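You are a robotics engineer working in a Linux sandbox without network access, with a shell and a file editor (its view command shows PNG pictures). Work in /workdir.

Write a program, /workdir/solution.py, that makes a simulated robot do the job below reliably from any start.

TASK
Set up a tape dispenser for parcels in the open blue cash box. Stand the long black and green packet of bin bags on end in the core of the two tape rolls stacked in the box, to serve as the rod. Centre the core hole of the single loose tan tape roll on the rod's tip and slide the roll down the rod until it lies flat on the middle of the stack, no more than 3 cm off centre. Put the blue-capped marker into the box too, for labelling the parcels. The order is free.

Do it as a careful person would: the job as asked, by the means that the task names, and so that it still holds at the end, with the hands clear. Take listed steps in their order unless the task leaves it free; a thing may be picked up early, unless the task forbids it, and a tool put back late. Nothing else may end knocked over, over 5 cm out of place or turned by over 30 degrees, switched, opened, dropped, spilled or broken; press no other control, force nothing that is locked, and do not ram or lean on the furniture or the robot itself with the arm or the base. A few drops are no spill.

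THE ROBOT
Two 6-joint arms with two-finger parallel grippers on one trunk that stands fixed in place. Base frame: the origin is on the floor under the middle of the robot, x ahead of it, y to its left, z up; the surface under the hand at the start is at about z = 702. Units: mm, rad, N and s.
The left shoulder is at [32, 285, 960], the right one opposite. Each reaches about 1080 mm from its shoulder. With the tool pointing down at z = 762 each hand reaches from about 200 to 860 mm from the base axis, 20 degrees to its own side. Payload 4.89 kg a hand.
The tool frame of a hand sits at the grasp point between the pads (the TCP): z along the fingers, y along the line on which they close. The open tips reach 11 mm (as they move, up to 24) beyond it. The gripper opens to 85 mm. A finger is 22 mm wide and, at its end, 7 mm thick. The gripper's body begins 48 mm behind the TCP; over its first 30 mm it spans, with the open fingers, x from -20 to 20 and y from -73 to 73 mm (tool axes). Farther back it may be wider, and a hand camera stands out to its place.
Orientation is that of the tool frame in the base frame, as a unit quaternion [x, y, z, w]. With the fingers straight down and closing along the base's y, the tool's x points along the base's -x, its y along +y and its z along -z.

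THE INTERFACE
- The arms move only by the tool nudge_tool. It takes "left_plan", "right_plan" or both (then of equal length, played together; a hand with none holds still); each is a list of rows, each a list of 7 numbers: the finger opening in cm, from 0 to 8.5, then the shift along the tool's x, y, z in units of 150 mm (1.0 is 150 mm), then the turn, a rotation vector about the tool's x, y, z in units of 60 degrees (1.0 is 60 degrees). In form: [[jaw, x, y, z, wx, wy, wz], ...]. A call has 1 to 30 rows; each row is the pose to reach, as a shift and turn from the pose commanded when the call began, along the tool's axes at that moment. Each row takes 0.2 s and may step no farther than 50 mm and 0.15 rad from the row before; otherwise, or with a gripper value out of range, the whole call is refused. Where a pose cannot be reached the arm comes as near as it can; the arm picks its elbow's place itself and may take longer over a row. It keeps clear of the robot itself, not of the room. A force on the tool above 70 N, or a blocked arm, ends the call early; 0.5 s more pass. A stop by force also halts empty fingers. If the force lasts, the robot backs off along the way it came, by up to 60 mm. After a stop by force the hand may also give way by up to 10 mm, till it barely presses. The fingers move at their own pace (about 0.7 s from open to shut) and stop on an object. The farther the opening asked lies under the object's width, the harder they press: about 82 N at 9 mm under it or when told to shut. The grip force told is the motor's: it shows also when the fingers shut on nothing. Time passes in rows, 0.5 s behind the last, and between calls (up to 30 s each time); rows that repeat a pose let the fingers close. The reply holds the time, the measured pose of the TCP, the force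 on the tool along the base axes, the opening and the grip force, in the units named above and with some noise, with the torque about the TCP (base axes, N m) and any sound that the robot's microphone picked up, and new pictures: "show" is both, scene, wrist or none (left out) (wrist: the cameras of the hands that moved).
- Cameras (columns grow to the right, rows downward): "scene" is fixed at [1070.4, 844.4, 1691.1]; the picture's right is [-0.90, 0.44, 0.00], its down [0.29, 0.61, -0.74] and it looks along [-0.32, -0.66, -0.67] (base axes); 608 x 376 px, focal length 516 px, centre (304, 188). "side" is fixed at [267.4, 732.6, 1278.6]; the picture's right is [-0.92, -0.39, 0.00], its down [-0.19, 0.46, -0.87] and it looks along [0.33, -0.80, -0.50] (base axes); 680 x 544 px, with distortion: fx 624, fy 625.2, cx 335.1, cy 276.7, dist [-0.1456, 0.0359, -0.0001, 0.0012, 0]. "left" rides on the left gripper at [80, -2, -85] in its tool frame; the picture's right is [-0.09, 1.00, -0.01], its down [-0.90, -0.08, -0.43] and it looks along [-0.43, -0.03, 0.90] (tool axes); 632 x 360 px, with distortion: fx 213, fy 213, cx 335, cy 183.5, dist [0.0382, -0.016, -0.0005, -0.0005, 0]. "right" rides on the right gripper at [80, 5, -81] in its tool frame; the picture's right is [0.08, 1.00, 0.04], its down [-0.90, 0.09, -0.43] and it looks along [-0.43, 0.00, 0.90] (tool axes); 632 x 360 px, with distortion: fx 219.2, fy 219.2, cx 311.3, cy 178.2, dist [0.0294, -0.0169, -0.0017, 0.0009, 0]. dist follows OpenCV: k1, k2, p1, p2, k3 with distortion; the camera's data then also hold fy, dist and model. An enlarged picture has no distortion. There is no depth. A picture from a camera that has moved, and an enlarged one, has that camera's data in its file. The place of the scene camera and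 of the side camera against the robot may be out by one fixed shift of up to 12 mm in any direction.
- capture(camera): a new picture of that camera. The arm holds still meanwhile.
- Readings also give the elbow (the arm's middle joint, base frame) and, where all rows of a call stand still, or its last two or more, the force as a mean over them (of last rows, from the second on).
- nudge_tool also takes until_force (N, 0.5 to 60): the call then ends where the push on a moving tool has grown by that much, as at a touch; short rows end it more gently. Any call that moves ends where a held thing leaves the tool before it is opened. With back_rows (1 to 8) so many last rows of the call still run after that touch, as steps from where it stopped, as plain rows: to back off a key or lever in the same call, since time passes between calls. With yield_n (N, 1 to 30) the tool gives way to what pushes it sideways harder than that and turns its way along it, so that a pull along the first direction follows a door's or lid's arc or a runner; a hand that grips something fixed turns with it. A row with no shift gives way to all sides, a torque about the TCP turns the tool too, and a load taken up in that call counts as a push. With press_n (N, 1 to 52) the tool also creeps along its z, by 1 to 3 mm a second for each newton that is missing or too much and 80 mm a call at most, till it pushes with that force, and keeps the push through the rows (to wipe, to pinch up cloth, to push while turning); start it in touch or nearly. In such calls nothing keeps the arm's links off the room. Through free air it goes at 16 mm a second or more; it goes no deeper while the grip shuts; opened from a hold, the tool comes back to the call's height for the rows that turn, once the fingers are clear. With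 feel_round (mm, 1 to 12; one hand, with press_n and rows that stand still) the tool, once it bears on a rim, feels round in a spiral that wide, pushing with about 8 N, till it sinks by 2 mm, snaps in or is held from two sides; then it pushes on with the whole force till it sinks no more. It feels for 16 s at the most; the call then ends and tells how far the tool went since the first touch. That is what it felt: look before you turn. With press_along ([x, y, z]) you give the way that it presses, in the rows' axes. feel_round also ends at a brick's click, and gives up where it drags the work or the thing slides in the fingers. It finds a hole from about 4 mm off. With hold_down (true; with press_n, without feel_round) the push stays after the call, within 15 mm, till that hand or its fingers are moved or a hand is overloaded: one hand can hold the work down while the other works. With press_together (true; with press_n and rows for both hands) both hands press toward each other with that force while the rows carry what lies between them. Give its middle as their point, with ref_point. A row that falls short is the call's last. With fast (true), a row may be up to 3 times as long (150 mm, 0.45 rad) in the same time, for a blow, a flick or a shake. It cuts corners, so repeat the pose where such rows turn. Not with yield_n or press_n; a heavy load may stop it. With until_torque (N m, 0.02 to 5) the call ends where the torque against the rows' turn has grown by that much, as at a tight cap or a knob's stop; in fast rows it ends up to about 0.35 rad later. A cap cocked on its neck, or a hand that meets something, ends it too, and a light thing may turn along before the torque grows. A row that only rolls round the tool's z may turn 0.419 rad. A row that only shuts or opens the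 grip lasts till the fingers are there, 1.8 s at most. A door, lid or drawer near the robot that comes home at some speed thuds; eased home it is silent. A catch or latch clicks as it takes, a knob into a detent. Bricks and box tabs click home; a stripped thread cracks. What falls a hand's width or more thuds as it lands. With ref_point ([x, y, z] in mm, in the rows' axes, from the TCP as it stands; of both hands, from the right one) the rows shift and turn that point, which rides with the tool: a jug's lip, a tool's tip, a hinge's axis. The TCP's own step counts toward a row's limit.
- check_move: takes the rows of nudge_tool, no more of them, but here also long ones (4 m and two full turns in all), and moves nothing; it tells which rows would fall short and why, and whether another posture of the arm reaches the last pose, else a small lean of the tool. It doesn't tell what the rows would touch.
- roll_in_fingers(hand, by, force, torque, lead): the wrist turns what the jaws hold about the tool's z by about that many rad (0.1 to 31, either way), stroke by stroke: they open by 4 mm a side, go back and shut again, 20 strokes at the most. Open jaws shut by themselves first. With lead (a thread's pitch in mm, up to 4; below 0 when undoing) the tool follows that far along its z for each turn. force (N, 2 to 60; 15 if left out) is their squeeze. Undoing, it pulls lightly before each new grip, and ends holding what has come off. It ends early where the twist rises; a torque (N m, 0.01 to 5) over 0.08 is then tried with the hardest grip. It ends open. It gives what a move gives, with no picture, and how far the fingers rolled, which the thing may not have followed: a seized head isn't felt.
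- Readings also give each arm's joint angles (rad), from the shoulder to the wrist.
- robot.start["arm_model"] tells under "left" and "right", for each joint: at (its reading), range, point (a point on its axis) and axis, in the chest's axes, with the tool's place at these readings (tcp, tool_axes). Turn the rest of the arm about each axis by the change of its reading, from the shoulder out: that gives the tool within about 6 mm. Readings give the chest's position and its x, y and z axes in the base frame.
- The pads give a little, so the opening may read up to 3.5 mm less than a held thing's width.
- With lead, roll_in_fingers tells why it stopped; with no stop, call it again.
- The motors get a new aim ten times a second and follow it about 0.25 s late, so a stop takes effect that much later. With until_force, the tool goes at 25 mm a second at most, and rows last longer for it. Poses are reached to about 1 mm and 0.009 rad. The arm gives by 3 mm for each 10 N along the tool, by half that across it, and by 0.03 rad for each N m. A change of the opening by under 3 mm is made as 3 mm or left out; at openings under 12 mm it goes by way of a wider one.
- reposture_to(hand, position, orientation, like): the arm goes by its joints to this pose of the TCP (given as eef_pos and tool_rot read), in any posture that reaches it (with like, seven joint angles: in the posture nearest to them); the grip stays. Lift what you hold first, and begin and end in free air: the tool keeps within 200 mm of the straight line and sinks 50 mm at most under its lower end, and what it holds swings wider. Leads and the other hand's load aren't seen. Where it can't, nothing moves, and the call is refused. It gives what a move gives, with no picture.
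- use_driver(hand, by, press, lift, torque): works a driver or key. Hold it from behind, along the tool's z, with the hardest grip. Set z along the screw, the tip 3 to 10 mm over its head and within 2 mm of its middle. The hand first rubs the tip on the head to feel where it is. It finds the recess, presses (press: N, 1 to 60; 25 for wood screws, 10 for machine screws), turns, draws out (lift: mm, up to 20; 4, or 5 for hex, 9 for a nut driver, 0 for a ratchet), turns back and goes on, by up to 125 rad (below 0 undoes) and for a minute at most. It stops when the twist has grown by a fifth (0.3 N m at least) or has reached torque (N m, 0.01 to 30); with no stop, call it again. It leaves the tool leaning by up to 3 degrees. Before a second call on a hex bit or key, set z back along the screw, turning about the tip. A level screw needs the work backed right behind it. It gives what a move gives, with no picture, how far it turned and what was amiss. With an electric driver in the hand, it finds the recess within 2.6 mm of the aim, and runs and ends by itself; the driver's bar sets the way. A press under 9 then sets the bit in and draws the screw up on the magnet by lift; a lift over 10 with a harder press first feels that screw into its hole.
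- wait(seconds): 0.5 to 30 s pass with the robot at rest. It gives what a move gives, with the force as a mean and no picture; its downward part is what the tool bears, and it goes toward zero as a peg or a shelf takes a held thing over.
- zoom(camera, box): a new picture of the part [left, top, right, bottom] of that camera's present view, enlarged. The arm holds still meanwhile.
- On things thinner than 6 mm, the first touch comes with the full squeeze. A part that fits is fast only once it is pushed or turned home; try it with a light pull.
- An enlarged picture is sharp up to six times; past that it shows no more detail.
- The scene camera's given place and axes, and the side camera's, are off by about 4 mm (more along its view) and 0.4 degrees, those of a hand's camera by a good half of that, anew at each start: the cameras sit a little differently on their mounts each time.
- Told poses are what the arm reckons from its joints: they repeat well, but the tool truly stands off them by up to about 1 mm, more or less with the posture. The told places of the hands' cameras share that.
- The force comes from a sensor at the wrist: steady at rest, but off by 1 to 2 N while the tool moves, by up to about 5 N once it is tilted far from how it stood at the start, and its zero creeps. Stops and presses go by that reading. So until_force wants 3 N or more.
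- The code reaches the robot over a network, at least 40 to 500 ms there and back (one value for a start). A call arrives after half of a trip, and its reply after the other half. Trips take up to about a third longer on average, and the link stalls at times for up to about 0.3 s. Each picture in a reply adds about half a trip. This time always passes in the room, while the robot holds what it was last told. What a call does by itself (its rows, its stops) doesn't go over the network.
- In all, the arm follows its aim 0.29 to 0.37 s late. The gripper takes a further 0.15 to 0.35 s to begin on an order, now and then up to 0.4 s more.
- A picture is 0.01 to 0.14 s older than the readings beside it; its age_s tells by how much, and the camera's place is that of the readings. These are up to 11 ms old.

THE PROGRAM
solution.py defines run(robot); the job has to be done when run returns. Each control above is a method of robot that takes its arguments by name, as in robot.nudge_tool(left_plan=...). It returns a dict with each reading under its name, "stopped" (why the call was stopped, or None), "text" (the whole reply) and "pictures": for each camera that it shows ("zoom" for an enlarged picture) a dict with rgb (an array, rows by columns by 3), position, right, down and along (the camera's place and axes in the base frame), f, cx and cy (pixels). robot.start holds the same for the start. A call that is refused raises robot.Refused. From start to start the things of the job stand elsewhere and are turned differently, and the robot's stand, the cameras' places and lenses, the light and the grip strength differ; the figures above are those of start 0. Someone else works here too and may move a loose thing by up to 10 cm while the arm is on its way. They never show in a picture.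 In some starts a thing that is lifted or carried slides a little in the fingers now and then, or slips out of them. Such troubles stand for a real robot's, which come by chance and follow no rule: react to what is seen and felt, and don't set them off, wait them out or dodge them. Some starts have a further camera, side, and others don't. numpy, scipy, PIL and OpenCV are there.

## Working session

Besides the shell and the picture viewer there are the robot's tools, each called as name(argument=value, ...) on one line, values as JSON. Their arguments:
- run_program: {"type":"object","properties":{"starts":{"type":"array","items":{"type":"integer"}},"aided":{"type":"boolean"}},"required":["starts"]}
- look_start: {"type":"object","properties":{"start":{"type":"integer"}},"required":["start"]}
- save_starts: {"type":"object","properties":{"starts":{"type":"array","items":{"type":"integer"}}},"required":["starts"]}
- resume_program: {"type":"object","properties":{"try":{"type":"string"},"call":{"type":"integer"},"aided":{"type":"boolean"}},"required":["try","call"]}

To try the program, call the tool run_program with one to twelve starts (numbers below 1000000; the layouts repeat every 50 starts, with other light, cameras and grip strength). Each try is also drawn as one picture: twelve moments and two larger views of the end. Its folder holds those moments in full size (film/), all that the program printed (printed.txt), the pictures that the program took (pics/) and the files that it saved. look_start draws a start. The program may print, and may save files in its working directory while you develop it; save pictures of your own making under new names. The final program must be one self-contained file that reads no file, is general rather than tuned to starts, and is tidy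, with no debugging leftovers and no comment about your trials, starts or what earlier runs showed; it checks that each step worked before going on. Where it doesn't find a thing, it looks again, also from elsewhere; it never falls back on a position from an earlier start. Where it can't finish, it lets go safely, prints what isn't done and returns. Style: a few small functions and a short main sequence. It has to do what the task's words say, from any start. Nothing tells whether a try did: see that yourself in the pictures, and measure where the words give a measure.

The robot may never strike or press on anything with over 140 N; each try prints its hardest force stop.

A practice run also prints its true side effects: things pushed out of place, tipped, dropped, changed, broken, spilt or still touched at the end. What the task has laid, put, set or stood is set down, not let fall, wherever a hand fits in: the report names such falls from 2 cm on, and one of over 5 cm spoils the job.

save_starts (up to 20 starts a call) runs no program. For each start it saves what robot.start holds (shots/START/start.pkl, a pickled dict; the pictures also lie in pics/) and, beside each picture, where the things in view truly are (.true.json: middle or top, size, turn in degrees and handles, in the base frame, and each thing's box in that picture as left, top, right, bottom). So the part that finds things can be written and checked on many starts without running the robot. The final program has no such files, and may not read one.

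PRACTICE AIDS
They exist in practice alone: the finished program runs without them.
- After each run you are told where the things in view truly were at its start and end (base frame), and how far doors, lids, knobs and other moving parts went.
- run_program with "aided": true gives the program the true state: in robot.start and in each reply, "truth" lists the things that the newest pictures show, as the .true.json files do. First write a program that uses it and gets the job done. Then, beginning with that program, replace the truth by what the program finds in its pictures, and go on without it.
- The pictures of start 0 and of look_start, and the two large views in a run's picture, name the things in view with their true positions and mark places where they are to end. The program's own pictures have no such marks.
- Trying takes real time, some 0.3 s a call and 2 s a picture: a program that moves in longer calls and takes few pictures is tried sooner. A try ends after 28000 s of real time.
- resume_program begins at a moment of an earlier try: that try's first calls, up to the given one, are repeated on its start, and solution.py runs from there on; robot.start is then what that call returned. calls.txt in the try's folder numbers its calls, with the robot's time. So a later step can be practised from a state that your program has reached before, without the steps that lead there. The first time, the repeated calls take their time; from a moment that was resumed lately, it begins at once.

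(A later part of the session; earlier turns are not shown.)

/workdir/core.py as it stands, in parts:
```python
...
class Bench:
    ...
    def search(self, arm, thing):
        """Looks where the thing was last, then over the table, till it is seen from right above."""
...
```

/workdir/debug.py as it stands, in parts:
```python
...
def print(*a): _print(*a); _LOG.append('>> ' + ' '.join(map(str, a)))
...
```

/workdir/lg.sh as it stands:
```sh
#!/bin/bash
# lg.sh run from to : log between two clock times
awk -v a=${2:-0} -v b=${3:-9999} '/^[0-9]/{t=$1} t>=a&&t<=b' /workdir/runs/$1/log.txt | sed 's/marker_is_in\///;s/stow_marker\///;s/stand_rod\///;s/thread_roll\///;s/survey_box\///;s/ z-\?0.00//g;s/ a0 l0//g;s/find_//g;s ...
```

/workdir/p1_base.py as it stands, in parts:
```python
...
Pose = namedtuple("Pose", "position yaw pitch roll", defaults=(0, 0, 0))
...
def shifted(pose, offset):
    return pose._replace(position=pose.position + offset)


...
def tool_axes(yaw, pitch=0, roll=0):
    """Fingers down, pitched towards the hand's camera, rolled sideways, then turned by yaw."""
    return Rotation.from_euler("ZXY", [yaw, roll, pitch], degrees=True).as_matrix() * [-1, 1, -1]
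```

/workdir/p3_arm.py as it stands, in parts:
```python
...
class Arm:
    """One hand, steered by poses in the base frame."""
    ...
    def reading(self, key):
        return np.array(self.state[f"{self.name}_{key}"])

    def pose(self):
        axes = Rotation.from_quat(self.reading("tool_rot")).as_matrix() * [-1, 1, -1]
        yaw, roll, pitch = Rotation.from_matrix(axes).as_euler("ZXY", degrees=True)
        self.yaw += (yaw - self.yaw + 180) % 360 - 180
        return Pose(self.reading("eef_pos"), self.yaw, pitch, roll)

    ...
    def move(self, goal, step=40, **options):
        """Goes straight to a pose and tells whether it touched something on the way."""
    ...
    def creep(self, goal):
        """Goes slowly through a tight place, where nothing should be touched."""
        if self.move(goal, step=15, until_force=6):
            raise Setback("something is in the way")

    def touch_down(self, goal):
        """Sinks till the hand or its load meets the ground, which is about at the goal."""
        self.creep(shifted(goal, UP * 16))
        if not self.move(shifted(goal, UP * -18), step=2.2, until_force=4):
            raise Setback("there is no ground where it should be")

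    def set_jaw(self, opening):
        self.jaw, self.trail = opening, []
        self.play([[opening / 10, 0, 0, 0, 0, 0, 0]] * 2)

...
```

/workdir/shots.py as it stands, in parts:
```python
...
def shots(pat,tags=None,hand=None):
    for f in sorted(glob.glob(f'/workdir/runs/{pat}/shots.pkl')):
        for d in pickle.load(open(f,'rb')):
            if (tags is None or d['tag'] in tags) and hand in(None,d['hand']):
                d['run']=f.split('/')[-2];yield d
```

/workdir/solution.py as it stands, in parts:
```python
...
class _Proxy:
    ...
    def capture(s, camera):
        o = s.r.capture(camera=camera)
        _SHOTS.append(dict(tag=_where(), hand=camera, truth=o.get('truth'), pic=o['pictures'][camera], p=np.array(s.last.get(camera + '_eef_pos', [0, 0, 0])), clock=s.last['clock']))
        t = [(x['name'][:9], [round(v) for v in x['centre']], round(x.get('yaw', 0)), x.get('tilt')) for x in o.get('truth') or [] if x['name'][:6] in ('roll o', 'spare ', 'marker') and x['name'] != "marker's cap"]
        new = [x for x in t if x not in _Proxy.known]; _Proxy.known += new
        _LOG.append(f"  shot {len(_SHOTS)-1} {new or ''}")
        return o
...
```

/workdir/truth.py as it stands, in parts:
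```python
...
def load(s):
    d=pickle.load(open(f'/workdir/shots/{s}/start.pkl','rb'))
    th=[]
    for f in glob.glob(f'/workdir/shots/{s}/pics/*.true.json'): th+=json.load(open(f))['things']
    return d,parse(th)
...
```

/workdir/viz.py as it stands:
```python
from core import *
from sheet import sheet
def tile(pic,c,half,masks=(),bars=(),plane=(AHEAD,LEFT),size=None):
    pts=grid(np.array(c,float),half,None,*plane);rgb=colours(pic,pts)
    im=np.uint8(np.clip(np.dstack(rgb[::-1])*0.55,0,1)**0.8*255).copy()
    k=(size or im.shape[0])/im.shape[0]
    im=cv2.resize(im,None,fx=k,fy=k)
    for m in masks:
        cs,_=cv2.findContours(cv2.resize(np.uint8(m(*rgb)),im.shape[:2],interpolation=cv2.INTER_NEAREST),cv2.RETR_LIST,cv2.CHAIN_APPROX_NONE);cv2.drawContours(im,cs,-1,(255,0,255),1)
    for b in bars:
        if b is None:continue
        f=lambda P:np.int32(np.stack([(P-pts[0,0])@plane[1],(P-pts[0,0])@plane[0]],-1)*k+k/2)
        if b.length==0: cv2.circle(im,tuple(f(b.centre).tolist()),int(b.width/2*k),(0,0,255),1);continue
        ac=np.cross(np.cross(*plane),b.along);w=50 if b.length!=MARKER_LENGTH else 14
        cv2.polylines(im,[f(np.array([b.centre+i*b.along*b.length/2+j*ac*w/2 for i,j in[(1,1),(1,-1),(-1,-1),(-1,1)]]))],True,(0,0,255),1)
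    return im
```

View /workdir/runs/029_start81/film.png

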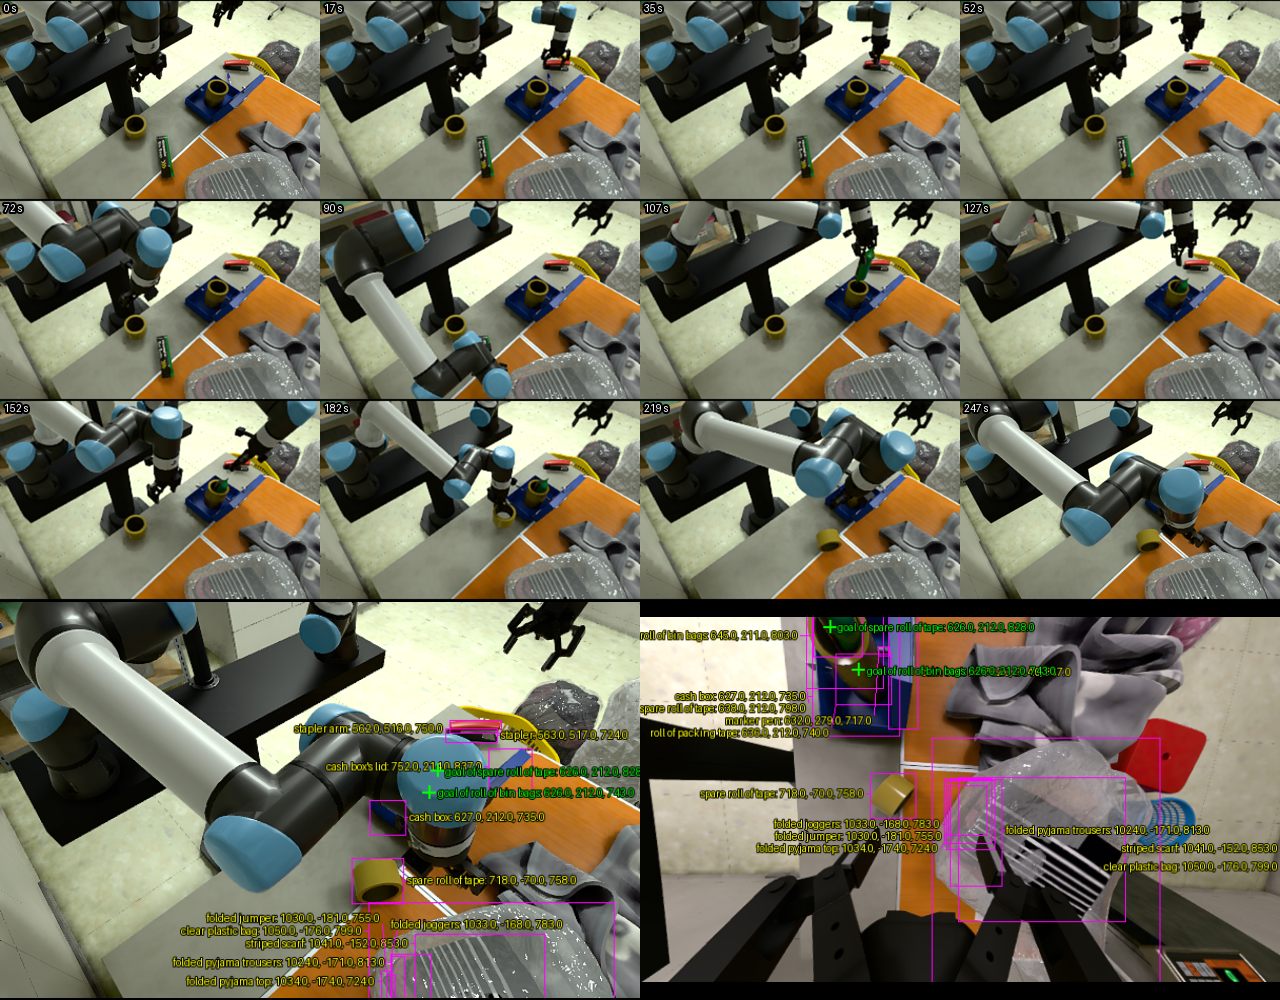

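View /workdir/runs/029_start82/film.png

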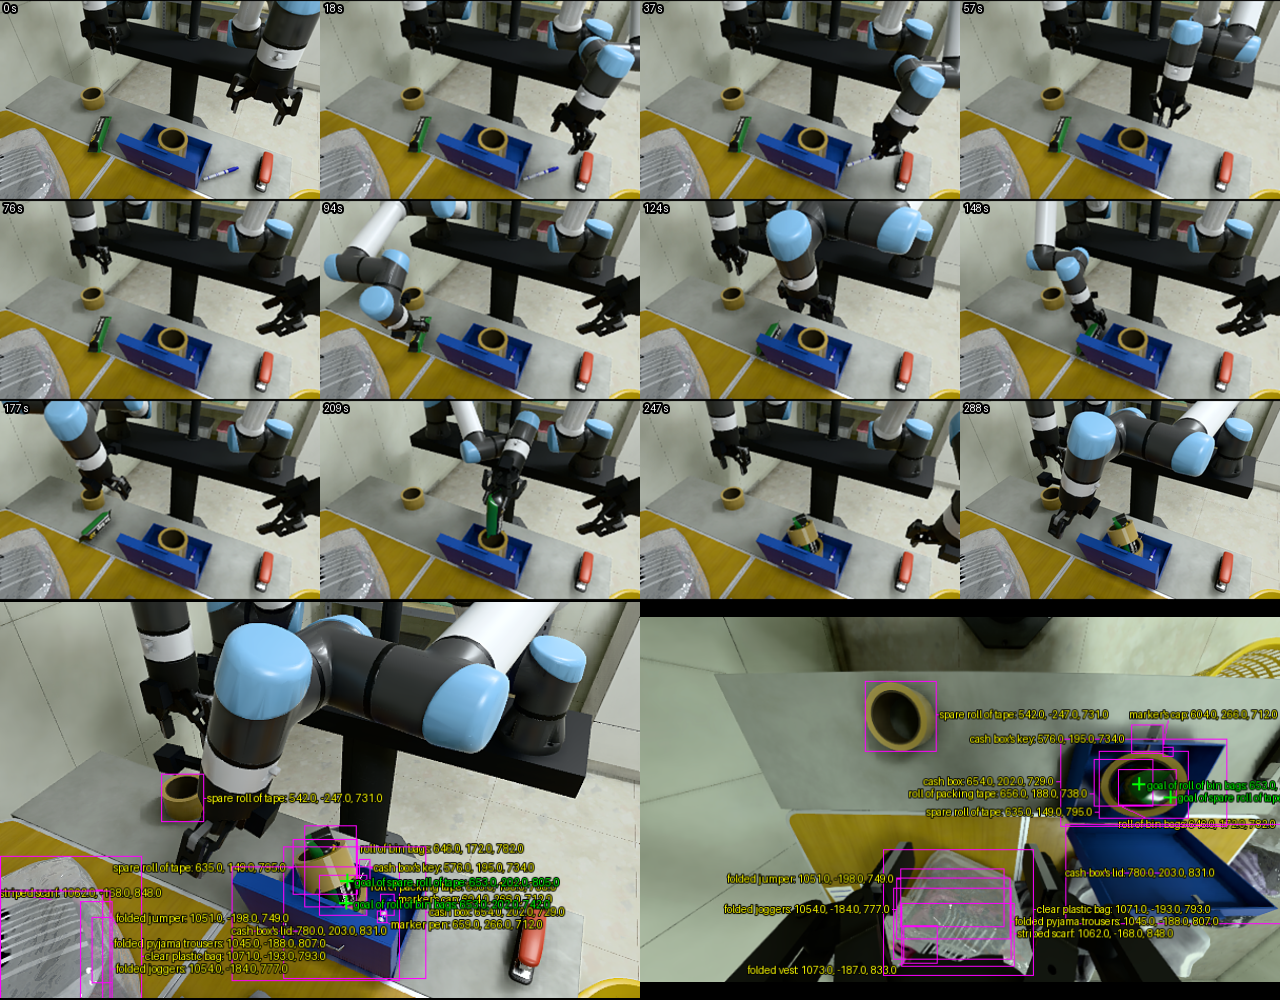

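```bash
cd /workdir && W=190 ./lg.sh 029_start82 227 260; cat ev10.py; grep -n "" runs/029_start82/calls.txt | sed -n '150,175p' | cut -c1-120; cat slips2.py
```

```text
228.1 r stand_rod [593,186,892] y-0 p-60 r6 o76.0 g0 F[3,-3,1] 
234.1 r rod_stands/stand_by [626,-117,989] y-0 p0 o76.0 g0 F[0,0,0] 
240.4 l rod_stands/search/look_down [709,202,1001] y-0 p20 o85.1 g0 F[0,0,0] 
  shot 31 [('roll of b',[646,172,782],-122,53),('spare rol',[635,149,795],87,37),('roll of p',[656,188,738],89,4)] | ring None
243.1 l rod_stands/search/look_down [707,280,1002] y-0 p20 o85.1 g0 F[0,0,0] 
  shot 32  | ring None
247.0 l rod_stands/search/look_down [705,520,1002] y0 p20 o85.1 g0 F[0,0,0] 
  shot 33  | ring None
252.9 l rod_stands/search/look_down [708,40,999] y0 p20 o85.1 g0 F[0,1,0] 
  shot 34  | ring None
257.1 l rod_stands/search/look_down [546,280,1001] y0 p20 o85.1 g0 F[0,0,0] 
  shot 35  | ring None
import pickle,glob,sys
from viz import *
ims=[];lab=[]
for arg in sys.argv[1:]:
    r,ks=arg.split(':');S=pickle.load(open(f'runs/{r}/shots.pkl','rb'))
    for k in ks.split(','):
        d=S[int(k)]
        for name,a in d['calls']:
            if name not in('find_packet','find_ring'):continue
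            b=globals()[name](d['pic'],*a)
            ims.append(tile(d['pic'],a[0],110,[is_green] if name=='find_packet' else [],[b],a[2] if len(a)>2 else (AHEAD,LEFT),260));lab.append(r+' '+k)
sheet(ims,'my/show.png',min(5,len(ims)),labels=lab)
150:150 257.1 s nudge_tool
151:151 257.5 s capture
152:152 258.1 s check_move
153:153 261.1 s nudge_tool
154:154 261.5 s capture
155:155 262.1 s check_move
156:156 267.1 s nudge_tool
157:157 267.4 s capture
158:158 268.0 s check_move
159:159 268.3 s check_move
160:160 268.6 s check_move
161:161 273.8 s nudge_tool
162:162 274.2 s capture
163:163 274.8 s check_move
164:164 275.1 s check_move
165:165 280.4 s nudge_tool
166:166 280.8 s capture
167:167 281.4 s check_move
168:168 281.7 s check_move
169:169 282.1 s check_move
170:170 287.2 s nudge_tool
171:171 287.6 s capture
import glob,re,collections
n=0;C=collections.Counter()
for f in sorted(glob.glob('runs/01[3457]_start*/log.txt')+glob.glob('runs/02[04-9]_start*/log.txt')+glob.glob('runs/03*_start*/log.txt')):
    L=open(f).read().split('\n');n+=1
    for i,l in enumerate(L):
        if l.startswith('>>') and 'slipped' in l:
            p=L[i-1].split();tag=p[2];m=re.search(r'\[.*?\] y\S+ p\S+',L[i-1]).group(0)
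            C[tag]+=1
            if 'roll' in tag.split('/')[0]:
                nxt=next((re.findall(r"\('spare rol'[^)]*\)",x) for x in L[i:] if "'spare rol'" in x),None)
                print(f[5:16],tag,m,nxt)
print(n,C)
```

```bash
cd /workdir && grep "shot [0-2] " runs/029_start82/log.txt | cut -c1-400; python3 - <<'E'
import pickle,numpy as np
from PIL import Image
S=pickle.load(open('runs/029_start82/shots.pkl','rb'))
for k in (29,30):
    for t in S[k]['truth']:
        if 'roll' in t['name']: print(k,t)
ims=[Image.fromarray(S[k]['pic']['rgb']) for k in (26,30,31,29)]
W=Image.new('RGB',(1264,720))
for i,m in enumerate(ims): W.paste(m,(632*(i%2),360*(i//2)))
W.save('my/show.png')
E
grep -n "" runs/029_start82/calls.txt | sed -n '122,140p' | cut -c1-120
```

```text
  shot 0 [('roll of b', [691, -95, 728], 21, 2), ('spare rol', [542, -247, 731], -41, 0), ('spare rol', [663, 202, 792], 90, 0), ('marker pe', [650, 376, 709], -45, 89), ('roll of p', [663, 202, 734], 90, 0)] | find_ring [665.2, 203.4, 821.0] a0 z0.00 l0 w76.3
  shot 1  | find_ring [665.3, 202.3, 821.0] a0 z0.00 l0 w76.2 | find_tip None | find_box [654.8, 200.3, 756.0] a0 z0.00 l157 w238.0
  shot 2  | white_in_box 0
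29 {'name': 'roll of bin bags', 'centre': [669.0, -128.0, 726.0], 'size': [184.0, 49.0, 51.0], 'yaw': -5.0, 'tilt': 116, 'foot_top_z': [693.0, 759.0]}
29 {'name': 'spare roll of tape', 'centre': [542.0, -247.0, 731.0], 'size': [100.0, 100.0, 58.0], 'yaw': -41.0, 'tilt': 0, 'foot_top_z': [702.0, 760.0]}
29 {'name': 'spare roll of tape', 'centre': [663.0, 202.0, 792.0], 'size': [100.0, 100.0, 58.0], 'yaw': 90.0, 'tilt': 0, 'foot_top_z': [763.0, 821.0]}
29 {'name': 'roll of packing tape', 'centre': [663.0, 202.0, 734.0], 'size': [100.0, 100.0, 58.0], 'yaw': 90.0, 'tilt': 0, 'foot_top_z': [705.0, 763.0]}
30 {'name': 'roll of bin bags', 'centre': [670.0, 203.0, 947.0], 'size': [184.0, 49.0, 51.0], 'yaw': 177.0, 'tilt': 89, 'foot_top_z': [853.0, 1040.0]}
30 {'name': 'spare roll of tape', 'centre': [542.0, -247.0, 731.0], 'size': [100.0, 100.0, 58.0], 'yaw': -41.0, 'tilt': 0, 'foot_top_z': [702.0, 760.0]}
30 {'name': 'spare roll of tape', 'centre': [663.0, 202.0, 792.0], 'size': [100.0, 100.0, 58.0], 'yaw': 90.0, 'tilt': 0, 'foot_top_z': [763.0, 821.0]}
30 {'name': 'roll of packing tape', 'centre': [663.0, 202.0, 734.0], 'size': [100.0, 100.0, 58.0], 'yaw': 90.0, 'tilt': 0, 'foot_top_z': [705.0, 763.0]}
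122:122 199.7 s nudge_tool
123:123 200.8 s nudge_tool
124:124 204.8 s nudge_tool
125:125 207.8 s nudge_tool
126:126 208.1 s capture
127:127 209.5 s nudge_tool
128:128 215.2 s nudge_tool
129:129 216.9 s nudge_tool
130:130 220.6 s nudge_tool
131:131 222.6 s nudge_tool
132:132 224.2 s nudge_tool
133:133 226.0 s nudge_tool
134:134 228.1 s nudge_tool
135:135 230.3 s nudge_tool
136:136 234.1 s nudge_tool
137:137 234.4 s check_move
138:138 240.4 s nudge_tool
139:139 240.8 s capture
140:140 241.3 s check_move
```

View /workdir/my/show.png

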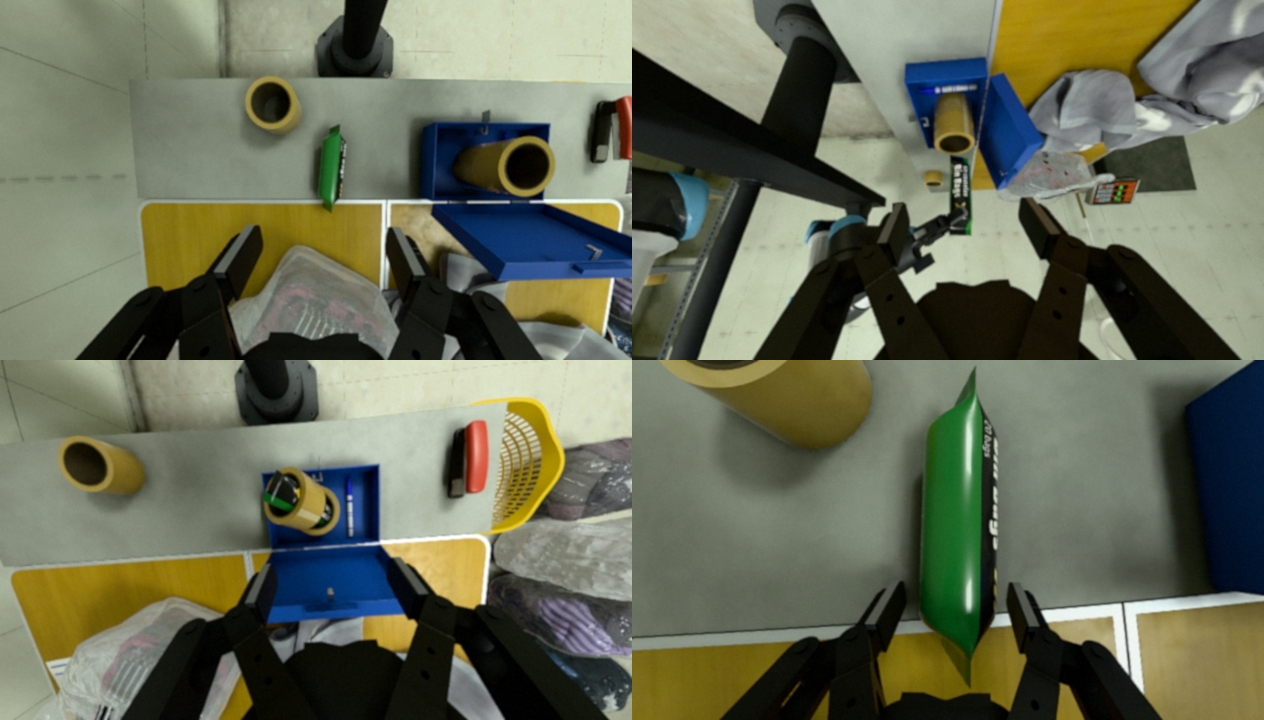

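```bash
cd /workdir; cat mk1.sh; cat > exp3.py <<'E'

def run(robot):
    arm = Arm(robot, "right")
    arm.jaw, arm.held_width = 35, 50.9
    def show(tag):
        o = robot.capture(camera="left")
        t = [(x['name'][:9], x['centre'], x['yaw'], x.get('tilt')) for x in o['truth'] if 'roll' in x['name'] and x['centre'][1] > 50]
        p = arm.pose()
        print(tag, np.round(p.position, 1), np.round(p[1:], 1), arm.reading('opening'), arm.reading('contact_force'), t)
    arm.move(Pose(np.array([654., 202, 987]), 0, -59.3)); show('over')
    arm.creep(Pose(np.array([654.5, 202, 874]), 0, -59.3)); show('in')
    arm.touch_down(Pose(np.array([653.7, 186, 854]), 0, -59.6, 6)); show('touch')
    for extra in 3.5, 8, 24:
        arm.set_jaw(arm.held_width + extra); show(extra)
    robot.wait(seconds=2); show('wait')
    arm.move(shifted(arm.pose(), tool_axes(0, -59.6)[:, 2] * -70), step=20); show('out')
    robot.wait(seconds=5); show('wait')
E
cat p1_base.py p2_vision.py p3_arm.py exp3.py > solution.py
```

```text
#!/bin/bash
cd /workdir; cat core.py > solution.py; python3 -c "print(open('exp1.py').read().replace('%s','$1',1))" >> solution.py
```

resume_program(try="runs/029_start82", call=125, aided=true)

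```text
start 82: the program ran to its end; ended at 241 s after 19 calls; force stops 0; side effects: none; picture: runs/030_start82/film.png
truly, at the start (base frame, mm): roll of bin bags middle [691.0, -95.0, 728.0], turned 21.0 degrees; cash box middle [654.0, 202.0, 729.0], turned -90.0 degrees; spare roll of tape middle [542.0, -247.0, 731.0], turned -41.0 degrees; spare roll of tape middle [663.0, 202.0, 792.0], turned 90.0 degrees; marker pen middle [650.0, 376.0, 709.0], turned -45.0 degrees; cash box's lid middle [780.0, 203.0, 831.0], turned to 105.0 degrees (shut 0.0, open 105.0); stapler arm middle [577.0, 513.0, 742.0], turned to -0.0 degrees (shut 0.0, open 9.0); marker's cap middle [611.0, 414.0, 709.0], turned -45.0 degrees; stapler middle [578.0, 513.0, 718.0], turned 179.0 degrees; roll of packing tape middle [663.0, 202.0, 734.0], turned 90.0 degrees; cash box's key middle [576.0, 195.0, 734.0], turned to -0.0 degrees (shut 0.0, open 90.0)
truly, at the end (base frame, mm): roll of bin bags middle [660.0, 193.0, 797.0], turned -114.0 degrees; cash box middle [654.0, 202.0, 729.0], turned -90.0 degrees; spare roll of tape middle [542.0, -247.0, 731.0], turned -41.0 degrees; spare roll of tape middle [663.0, 200.0, 792.0], turned 90.0 degrees; marker pen middle [659.0, 266.0, 712.0], turned -89.0 degrees; cash box's key middle [576.0, 195.0, 734.0], turned to -0.0 degrees (shut 0.0, open 90.0); roll of packing tape middle [663.0, 202.0, 734.0], turned 90.0 degrees; marker's cap middle [604.0, 266.0, 712.0], turned -89.0 degrees; cash box's lid middle [780.0, 203.0, 831.0], turned to 105.0 degrees (shut 0.0, open 105.0); stapler arm middle [577.0, 513.0, 742.0], turned to -0.0 degrees (shut 0.0, open 9.0); stapler middle [578.0, 513.0, 718.0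], turned 179.0 degrees
truly, parts that move: cash box's lid turns from 0 (shut) to 105 (open) degrees: 105 at the start, 105 to 105 on the way, 105 at the end; stapler arm turns from 0 (shut) to 9 (open) degrees: -0 at the start, -0 to -0 on the way, -0 at the end; cash box's key turns from 0 (shut) to 90 (open) degrees: -0 at the start, -0 to -0 on the way, -0 at the end
over [653.8 202.5 986.5] [  0.1 -59.6   0.2] 50.9 [ 2.6 -2.7 -2.5] [('roll of b', [663.0, 204.0, 932.0], -124.0, 90), ('spare rol', [663.0, 202.0, 792.0], 90.0, 0), ('roll of p', [663.0, 202.0, 734.0], 90.0, 0)]
in [654.6 201.2 874.4] [  0.1 -59.3  -0.5] 50.9 [ 2.6 -3.1 -1.7] [('roll of b', [663.0, 202.0, 819.0], 80.0, 90), ('spare rol', [663.0, 202.0, 792.0], 90.0, 0), ('roll of p', [663.0, 202.0, 734.0], 90.0, 0)]
touch [654.2 186.7 855.7] [ -0.2 -59.9   6.2] 50.9 [ 2.  -2.8 -1.2] [('roll of b', [661.0, 194.0, 797.0], -114.0, 84), ('spare rol', [663.0, 201.0, 792.0], 90.0, 0), ('roll of p', [663.0, 202.0, 734.0], 90.0, 0)]
3.5 [654.3 186.6 856. ] [ -0.2 -59.4   5.9] 54.7 [ 2.4 -3.4  1.3] [('roll of b', [660.0, 193.0, 797.0], -114.0, 83), ('spare rol', [663.0, 200.0, 792.0], 90.0, 0), ('roll of p', [663.0, 202.0, 734.0], 90.0, 0)]
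8 [654.3 186.6 856. ] [ -0.2 -59.4   5.9] 58.9 [ 2.2 -3.4  1.4] [('roll of b', [660.0, 193.0, 797.0], -114.0, 83), ('spare rol', [663.0, 200.0, 792.0], 90.0, 0), ('roll of p', [663.0, 202.0, 734.0], 90.0, 0)]
24 [654.3 186.7 856. ] [ -0.2 -59.4   5.9] 74.9 [ 2.3 -3.1  1.3] [('roll of b', [660.0, 193.0, 797.0], -114.0, 83), ('spare rol', [663.0, 200.0, 792.0], 90.0, 0), ('roll of p', [663.0, 202.0, 734.0], 90.0, 0)]
wait [654.3 186.7 856. ] [ -0.2 -59.4   5.9] 74.9 [ 2.3 -3.1  1.3] [('roll of b', [660.0, 193.0, 797.0], -114.0, 83), ('spare rol', [663.0, 200.0, 792.0], 90.0, 0), ('roll of p', [663.0, 202.0, 734.0], 90.0, 0)]
out [593.5 186.6 890.7] [ -0.1 -59.5   6. ] 74.9 [ 2.7 -3.3  0.7] [('roll of b', [660.0, 193.0, 797.0], -114.0, 83), ('spare rol', [663.0, 200.0, 792.0], 90.0, 0), ('roll of p', [663.0, 202.0, 734.0], 90.0, 0)]
wait [593.5 186.6 890.7] [ -0.1 -59.5   6. ] 74.9 [ 2.7 -3.3  0.7] [('roll of b', [660.0, 193.0, 797.0], -114.0, 83), ('spare rol', [663.0, 200.0, 792.0], 90.0, 0), ('roll of p', [663.0, 202.0, 734.0], 90.0, 0)]
```

```bash
cd /workdir && cat > exp3.py <<'E'

def run(robot):
    arm = Arm(robot, "right")
    arm.jaw, arm.held_width = 35, 51.2
    def show(tag):
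        o = robot.capture(camera="left")
        t = [(x['name'][:9], x['centre'], x['yaw'], x.get('tilt')) for x in o['truth'] if 'roll' in x['name'] and x['centre'][1] > 50]
        p = arm.pose()
        print(tag, np.round(p.position, 1), np.round(p[1:], 1), arm.reading('opening'), arm.reading('contact_force'), t)
    show('touch')
    for extra in 3.5, 8, 24:
        arm.set_jaw(arm.held_width + extra); show(extra)
    arm.move(shifted(arm.pose(), tool_axes(0, -59.6)[:, 2] * -70), step=20); show('out')
    robot.wait(seconds=8); show('wait')
E
cat p1_base.py p2_vision.py p3_arm.py exp3.py > solution.py
```

```text
(no output)
```

resume_program(try="runs/029_start82", call=130, aided=true)

```text
start 82: the program ran to its end; ended at 240 s after 11 calls; force stops 0; side effects: the hand isn't clear of bag roll; picture: runs/031_start82/film.png
truly, at the start (base frame, mm): roll of bin bags middle [691.0, -95.0, 728.0], turned 21.0 degrees; cash box middle [654.0, 202.0, 729.0], turned -90.0 degrees; spare roll of tape middle [542.0, -247.0, 731.0], turned -41.0 degrees; spare roll of tape middle [663.0, 202.0, 792.0], turned 90.0 degrees; marker pen middle [650.0, 376.0, 709.0], turned -45.0 degrees; cash box's lid middle [780.0, 203.0, 831.0], turned to 105.0 degrees (shut 0.0, open 105.0); stapler arm middle [577.0, 513.0, 742.0], turned to -0.0 degrees (shut 0.0, open 9.0); marker's cap middle [611.0, 414.0, 709.0], turned -45.0 degrees; stapler middle [578.0, 513.0, 718.0], turned 179.0 degrees; roll of packing tape middle [663.0, 202.0, 734.0], turned 90.0 degrees; cash box's key middle [576.0, 195.0, 734.0], turned to -0.0 degrees (shut 0.0, open 90.0)
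truly, at the end (base frame, mm): roll of bin bags middle [647.0, 173.0, 784.0], turned -126.0 degrees; cash box middle [654.0, 202.0, 729.0], turned -90.0 degrees; spare roll of tape middle [542.0, -247.0, 731.0], turned -41.0 degrees; spare roll of tape middle [640.0, 156.0, 795.0], turned 84.0 degrees; marker pen middle [659.0, 266.0, 712.0], turned -89.0 degrees; cash box's key middle [576.0, 195.0, 734.0], turned to -0.0 degrees (shut 0.0, open 90.0); roll of packing tape middle [659.0, 189.0, 735.0], turned 88.0 degrees; marker's cap middle [604.0, 266.0, 712.0], turned -89.0 degrees; cash box's lid middle [780.0, 203.0, 831.0], turned to 105.0 degrees (shut 0.0, open 105.0); stapler arm middle [577.0, 513.0, 742.0], turned to -0.0 degrees (shut 0.0, open 9.0); stapler middle [578.0, 513.0, 718.0], turned 179.0 degrees
truly, parts that move: cash box's lid turns from 0 (shut) to 105 (open) degrees: 105 at the start, 105 to 105 on the way, 105 at the end; stapler arm turns from 0 (shut) to 9 (open) degrees: -0 at the start, -0 to -0 on the way, -0 at the end; cash box's key turns from 0 (shut) to 90 (open) degrees: -0 at the start, -0 to -0 on the way, -0 at the end
touch [653.6 185.7 853.8] [  0.  -59.4   6.3] 50.9 [ 2.2 -2.9 -1.3] [('roll of b', [664.0, 193.0, 798.0], -123.0, 83), ('spare rol', [663.0, 201.0, 792.0], 90.0, 0), ('roll of p', [663.0, 202.0, 734.0], 90.0, 0)]
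3.5 [653.8 185.6 854.1] [  0.  -59.4   6.3] 54.7 [ 2.  -3.4  1.5] [('roll of b', [665.0, 192.0, 797.0], -115.0, 83), ('spare rol', [663.0, 199.0, 792.0], 90.0, 0), ('roll of p', [663.0, 202.0, 734.0], 90.0, 0)]
8 [653.3 186.8 853.9] [  0.  -59.4   6.3] 58.9 [ 2.5 -3.5  1.7] [('roll of b', [665.0, 191.0, 797.0], -116.0, 82), ('spare rol', [662.0, 198.0, 792.0], 89.0, 0), ('roll of p', [663.0, 202.0, 734.0], 90.0, 0)]
24 [653.3 186.7 853.9] [  0.  -59.4   6.3] 76.0 [ 2.2 -3.5  1.3] [('roll of b', [662.0, 186.0, 796.0], -116.0, 79), ('spare rol', [661.0, 191.0, 792.0], 87.0, 0), ('roll of p', [663.0, 202.0, 734.0], 90.0, 0)]
out [593.3 186.7 889.3] [  0.  -59.4   6.3] 76.0 [ 3.5 -3.   1.1] [('roll of b', [647.0, 173.0, 784.0], -126.0, 56), ('spare rol', [640.0, 156.0, 795.0], 84.0, 29), ('roll of p', [659.0, 189.0, 735.0], 88.0, 0)]
wait [593.3 186.7 889.3] [  0.  -59.4   6.3] 76.0 [ 3.5 -3.   1.1] [('roll of b', [647.0, 173.0, 784.0], -126.0, 56), ('spare rol', [640.0, 156.0, 795.0], 84.0, 29), ('roll of p', [659.0, 189.0, 735.0], 88.0, 0)]
```

```bash
cd /workdir && cat > rods.py <<'E'
import pickle,glob,sys,numpy as np,re
rows=[]
for pre in sys.argv[1:]:
  for f in sorted(glob.glob(f'runs/{pre}_start*/shots.pkl')):
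    S=pickle.load(open(f,'rb'))
    idx=[i for i,d in enumerate(S) if 'gauge' in d['tag']]
    if not idx or idx[-1]+1>=len(S): continue
    d=S[idx[-1]+1]; d0=S[idx[-1]]
    if not d['truth']: continue
    def get(d):
        rod=[t for t in d['truth'] if t['name']=='roll of bin bags']
        bot=[t for t in d['truth'] if t['name']=='roll of packing tape']
        top=[t for t in d['truth'] if t['name'].startswith('spare') and t['centre'][2]>770]
        return rod,bot,top
    rod,bot,top=get(d); _,b0,t0=get(d0)
    if not(rod and top and t0): continue
    c=np.array(t0[0]['centre']); 
    L=open(f.replace('shots.pkl','log.txt')).read().split('\n')
    td=[l for l in L if 'stand_rod/touch_down ' in l][-1:]; ins=[l for l in L if 'stand_rod/creep ' in l][-1:]
    g=lambda l:[float(x) for x in re.search(r' p(\S+) r(\S+)',l).groups()]
    dl=np.subtract(g(td[0]),g(ins[0])) if td and ins else None
    print(f[5:16],'tilt',rod[0]['tilt'],'yaw',rod[0]['yaw'],'rod',(np.array(rod[0]['centre'])-c)[:2],'top',(np.array(top[0]['centre'])-c)[:2],'lean',dl, rod[0]['size'])
E
python3 rods.py 020 024 025 026 027 028 029
```

```text
020_start21 tilt 84 yaw 178.0 rod [12.  1.] top [4. 1.] lean [5. 0.] [181.0, 48.0, 50.0]
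020_start23 tilt 85 yaw 178.0 rod [11. -7.] top [ 4. -1.] lean [6. 0.] [180.0, 48.0, 50.0]
020_start26 tilt 84 yaw 106.0 rod [-2.  9.] top [-1.  2.] lean [-4. -4.] [188.0, 50.0, 52.0]
020_start29 tilt 85 yaw 178.0 rod [10. -2.] top [2. 0.] lean [5. 0.] [176.0, 47.0, 49.0]
020_start30 tilt 83 yaw 178.0 rod [10. -1.] top [ 3. -1.] lean [6. 0.] [184.0, 49.0, 51.0]
020_start31 tilt 84 yaw 1.0 rod [11.  0.] top [3. 0.] lean [ 6. -0.] [184.0, 49.0, 51.0]
020_start5/ tilt 84 yaw -178.0 rod [10. -3.] top [ 3. -1.] lean [ 7. -0.] [190.0, 50.0, 53.0]
024_start19 tilt 84 yaw 178.0 rod [10. -2.] top [ 2. -1.] lean [7. 0.] [182.0, 48.0, 51.0]
024_start20 tilt 95 yaw -49.0 rod [ 4. -5.] top [-2.  2.] lean [-5. -3.] [190.0, 50.0, 53.0]
024_start28 tilt 84 yaw 178.0 rod [11.  0.] top [4. 1.] lean [6. 0.] [190.0, 50.0, 53.0]
024_start32 tilt 84 yaw 1.0 rod [11. -3.] top [ 3. -1.] lean [6. 0.] [184.0, 49.0, 51.0]
024_start33 tilt 84 yaw 177.0 rod [13. -2.] top [ 6. -1.] lean [6. 0.] [184.0, 49.0, 51.0]
024_start34 tilt 84 yaw 178.0 rod [11. -2.] top [4. 0.] lean [ 6. -0.] [186.0, 49.0, 52.0]
024_start9/ tilt 85 yaw -178.0 rod [11. -4.] top [ 3. -1.] lean [ 6. -0.] [178.0, 47.0, 50.0]
025_start26 tilt 84 yaw 180.0 rod [11. -2.] top [ 4. -1.] lean [6. 0.] [188.0, 50.0, 52.0]
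025_start35 tilt 83 yaw 0.0 rod [ 8. -3.] top [1. 0.] lean [6. 0.] [180.0, 48.0, 50.0]
025_start36 tilt 84 yaw 178.0 rod [10. -3.] top [3. 0.] lean [6. 0.] [186.0, 49.0, 52.0]
025_start37 tilt 85 yaw 179.0 rod [10. -4.] top [2. 0.] lean [6. 0.] [185.0, 49.0, 52.0]
025_start38 tilt 84 yaw 176.0 rod [11. -3.] top [4. 0.] lean [6. 0.] [180.0, 48.0, 50.0]
025_start39 tilt 84 yaw 177.0 rod [10.  1.] top [2. 1.] lean [ 5. -0.] [180.0, 48.0, 50.0]
025_start53 tilt 84 yaw -180.0 rod [10. -2.] top [ 3. -1.] lean [6. 0.] [180.0, 48.0, 50.0]
025_start55 tilt 84 yaw 2.0 rod [10.  2.] top [4. 2.] lean [ 5. -2.] [190.0, 50.0, 53.0]
026_start50 tilt 84 yaw 1.0 rod [ 9. -2.] top [ 2. -1.] lean [ 6. -0.] [189.0, 50.0, 53.0]
026_start51 tilt 84 yaw -176.0 rod [11.  0.] top [3. 0.] lean [6. 0.] [184.0, 49.0, 51.0]
026_start52 tilt 56 yaw -176.0 rod [ -64. -340.] top [0. 0.] lean None [180.0, 48.0, 50.0]
026_start54 tilt 84 yaw 178.0 rod [10. -1.] top [2. 0.] lean [6. 0.] [178.0, 47.0, 50.0]
026_start56 tilt 84 yaw 60.0 rod [-7. -8.] top [-3. -2.] lean [-4.  4.] [190.0, 50.0, 53.0]
026_start57 tilt 81 yaw 178.0 rod [16. -3.] top [10. -2.] lean [6. 0.] [185.0, 49.0, 51.0]
026_start58 tilt 84 yaw 1.0 rod [11. -3.] top [ 4. -1.] lean [6. 0.] [189.0, 50.0, 53.0]
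026_start60 tilt 84 yaw -169.0 rod [-9. -5.] top [-2.  0.] lean [-6.  0.] [181.0, 48.0, 50.0]
026_start61 tilt 84 yaw 177.0 rod [11. -2.] top [ 4. -1.] lean [6. 0.] [180.0, 48.0, 50.0]
026_start62 tilt 84 yaw 0.0 rod [ 9. -3.] top [ 2. -1.] lean [ 7. -0.] [188.0, 50.0, 52.0]
026_start63 tilt 84 yaw -2.0 rod [13.  0.] top [5. 1.] lean [6. 0.] [180.0, 48.0, 50.0]
026_start64 tilt 84 yaw -2.0 rod [11. -2.] top [ 3. -1.] lean [6. 0.] [176.0, 47.0, 49.0]
027_start52 tilt 84 yaw 178.0 rod [12. -2.] top [ 4. -1.] lean [7. 0.] [180.0, 48.0, 50.0]
027_start57 tilt 84 yaw 179.0 rod [12. -2.] top [ 4. -1.] lean [6. 0.] [185.0, 49.0, 51.0]
027_start60 tilt 84 yaw -178.0 rod [12. -2.] top [ 4. -1.] lean [ 6. -0.] [181.0, 48.0, 50.0]
027_start63 tilt 84 yaw -3.0 rod [12. -1.] top [4. 1.] lean [ 6. -0.] [180.0, 48.0, 50.0]
027_start65 tilt 85 yaw 177.0 rod [10.  1.] top [3. 0.] lean [6. 0.] [189.0, 50.0, 53.0]
027_start66 tilt 85 yaw 38.0 rod [6. 8.] top [0. 2.] lean [-2. -6.] [185.0, 49.0, 51.0]
027_start67 tilt 83 yaw -172.0 rod [10.  0.] top [ 3. -1.] lean [ 6. -0.] [185.0, 49.0, 51.0]
027_start68 tilt 85 yaw 2.0 rod [11.  0.] top [ 3. -1.] lean [ 6. -0.] [180.0, 48.0, 50.0]
028_start69 tilt 84 yaw 178.0 rod [11.  2.] top [4. 1.] lean [5. 0.] [182.0, 48.0, 51.0]
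028_start70 tilt 85 yaw -172.0 rod [11. -1.] top [ 3. -1.] lean [5. 1.] [190.0, 50.0, 53.0]
028_start71 tilt 83 yaw 178.0 rod [12. -2.] top [4. 0.] lean [ 7. -0.] [181.0, 48.0, 50.0]
028_start72 tilt 84 yaw 1.0 rod [13.  1.] top [ 5. -1.] lean [6. 0.] [176.0, 47.0, 49.0]
028_start73 tilt 85 yaw 124.0 rod [  4. -11.] top [ 1. -3.] lean [1. 6.] [180.0, 48.0, 50.0]
028_start74 tilt 85 yaw 1.0 rod [12.  0.] top [ 3. -1.] lean [ 6. -0.] [184.0, 49.0, 51.0]
028_start75 tilt 84 yaw 2.0 rod [10. -1.] top [2. 0.] lean [6. 0.] [180.0, 48.0, 50.0]
028_start76 tilt 84 yaw -177.0 rod [10.  1.] top [ 3. -1.] lean [6. 2.] [188.0, 50.0, 52.0]
028_start77 tilt 84 yaw 1.0 rod [12. -1.] top [4. 1.] lean [ 6. -0.] [181.0, 48.0, 50.0]
028_start78 tilt 85 yaw 178.0 rod [11. -3.] top [ 4. -1.] lean [6. 0.] [190.0, 50.0, 53.0]
029_start59 tilt 83 yaw 2.0 rod [ 7. -1.] top [0. 0.] lean [6. 0.] [178.0, 47.0, 50.0]
029_start79 tilt 80 yaw 30.0 rod [11.  8.] top [5. 5.] lean [ 0. -6.] [176.0, 47.0, 49.0]
029_start80 tilt 85 yaw 178.0 rod [10.  0.] top [2. 0.] lean [7. 0.] [184.0, 49.0, 51.0]
029_start81 tilt 84 yaw -2.0 rod [ 9. -1.] top [2. 0.] lean [6. 0.] [184.0, 49.0, 51.0]
029_start82 tilt 53 yaw -122.0 rod [-17. -30.] top [-28. -53.] lean [-1.  6.] [184.0, 49.0, 51.0]
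029_start83 tilt 83 yaw -178.0 rod [10. -2.] top [ 3. -1.] lean [6. 0.] [184.0, 49.0, 51.0]
029_start84 tilt 84 yaw 178.0 rod [10.  1.] top [3. 1.] lean [6. 0.] [186.0, 49.0, 52.0]
029_start85 tilt 84 yaw 1.0 rod [9. 2.] top [1. 0.] lean [7. 0.] [180.0, 48.0, 50.0]
029_start86 tilt 85 yaw 180.0 rod [ 9. -4.] top [ 2. -1.] lean [ 6. -0.] [186.0, 49.0, 52.0]
029_start87 tilt 84 yaw -177.0 rod [11.  0.] top [ 4. -1.] lean [6. 0.] [185.0, 49.0, 52.0]
029_start88 tilt 84 yaw 177.0 rod [11. -1.] top [3. 0.] lean [6. 0.] [180.0, 48.0, 50.0]
029_start89 tilt 85 yaw 47.0 rod [9. 4.] top [1. 1.] lean [ 5. -4.] [180.0, 48.0, 50.0]
```

```bash
cd /workdir && python3 slips2.py; grep -c "" runs/0*/log.txt | wc -l
```

```text
013_start11 thread_roll [637, -354, 778] y-90 p0 ["('spare rol', [670, -451, 725], -148, 0)"]
013_start4/ thread_roll [632, -3, 776] y-90 p-0 ["('spare rol', [688, -38, 724], 107, 0)"]
015_start17 thread_roll/rise [638, -166, 940] y-90 p-0 ["('spare rol', [688, -165, 737], 165, 0)"]
015_start18 thread_roll [685, -332, 813] y-90 p-0 ["('spare rol', [711, -430, 724], -19, 0)"]
015_start18 thread_roll [691, -198, 814] y-90 p-0 ["('spare rol', [729, -180, 724], -19, 0)"]
017_start22 thread_roll [666, -226, 816] y-90 p-0 ["('spare rol', [705, -296, 728], -10, 0)"]
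017_start22 thread_roll/rise [666, -295, 817] y-90 p0 ["('spare rol', [712, -295, 728], -12, 0)"]
017_start23 thread_roll/rise [605, -198, 922] y-90 p0 ["('spare rol', [653, -196, 720], 119, 0)"]
024_start20 thread_roll [607, -231, 823] y-90 p-0 ["('spare rol', [642, -324, 735], 177, 0)"]
024_start20 thread_roll/rise [590, -134, 961] y-90 p0 ["('spare rol', [656, -178, 735], -167, 0)"]
024_start20 thread_roll/rise [591, -134, 957] y-90 p-0 ["('spare rol', [641, -174, 735], 179, 0)"]
026_start51 thread_roll [605, -112, 968] y-90 p-0 ["('spare rol', [640, -181, 727], 19, 0)"]
026_start63 thread_roll [684, -176, 820] y-90 p-0 ["('spare rol', [745, -206, 726], 65, 0)"]
026_start63 thread_roll/rise [703, -203, 822] y-90 p-0 ["('spare rol', [748, -202, 726], 69, 0)"]
026_start64 thread_roll/rise [671, -120, 968] y-90 p0 ["('spare rol', [743, -87, 728], 144, 0)"]
027_start52 thread_roll [612, -137, 807] y-90 p-0 ["('spare rol', [649, -180, 720], -34, 0)"]
027_start63 thread_roll [708, -405, 817] y-90 p-0 ["('spare rol', [758, -465, 726], 81, 0)"]
027_start63 thread_roll [690, 82, 966] y-90 p-0 ["('spare rol', [726, 34, 771], 84, 32)", "('spare rol', [726, 143, 787], 90, 0)"]
027_start67 thread_roll/rise [691, -357, 830] y-90 p-0 ["('spare rol', [699, -351, 737], 171, 0)"]
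028_start72 thread_roll/rise [675, -88, 954] y-90 p0 ["('spare rol', [764, -48, 728], -4, 0)"]
028_start72 thread_roll [674, -89, 816] y-90 p0 ["('spare rol', [740, -66, 728], 2, 0)"]
028_start72 thread_roll [674, -89, 816] y-90 p0 ["('spare rol', [689, -58, 728], 8, 0)"]
028_start73 thread_roll/rise [636, -195, 898] y-90 p-0 ["('spare rol', [662, -200, 720], 118, 0)"]
028_start74 thread_roll [598, -114, 823] y-90 p-0 ["('spare rol', [616, -152, 735], 53, 0)"]
029_start59 thread_roll/rise [619, -27, 969] y-90 p0 ["('spare rol', [611, -33, 728], 141, 0)"]
029_start81 thread_roll/rise [586, -13, 934] y-90 p-0 ["('spare rol', [718, -70, 758], -123, 90)"]
029_start83 thread_roll/rise [659, 3, 903] y-90 p10 ["('spare rol', [728, 34, 731], -147, 0)"]
029_start87 thread_roll [633, -322, 825] y-90 p-0 ["('spare rol', [695, -401, 736], 153, 0)"]
98 Counter({'stand_rod/fetch_packet/stand_by/rise': 38, 'stand_rod/fetch_packet': 29, 'thread_roll': 15, 'thread_roll/rise': 13, 'stand_rod/fetch_packet/stand_by': 9, 'stow_marker/rise': 9, 'stand_rod/rise': 4, 'stand_rod/stand_by': 4, 'free_hands/put_back': 4, 'recover': 2, 'recover/rise': 1, 'stand_rod/fetch_packet/pick/move_clear/creep': 1})
119
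```

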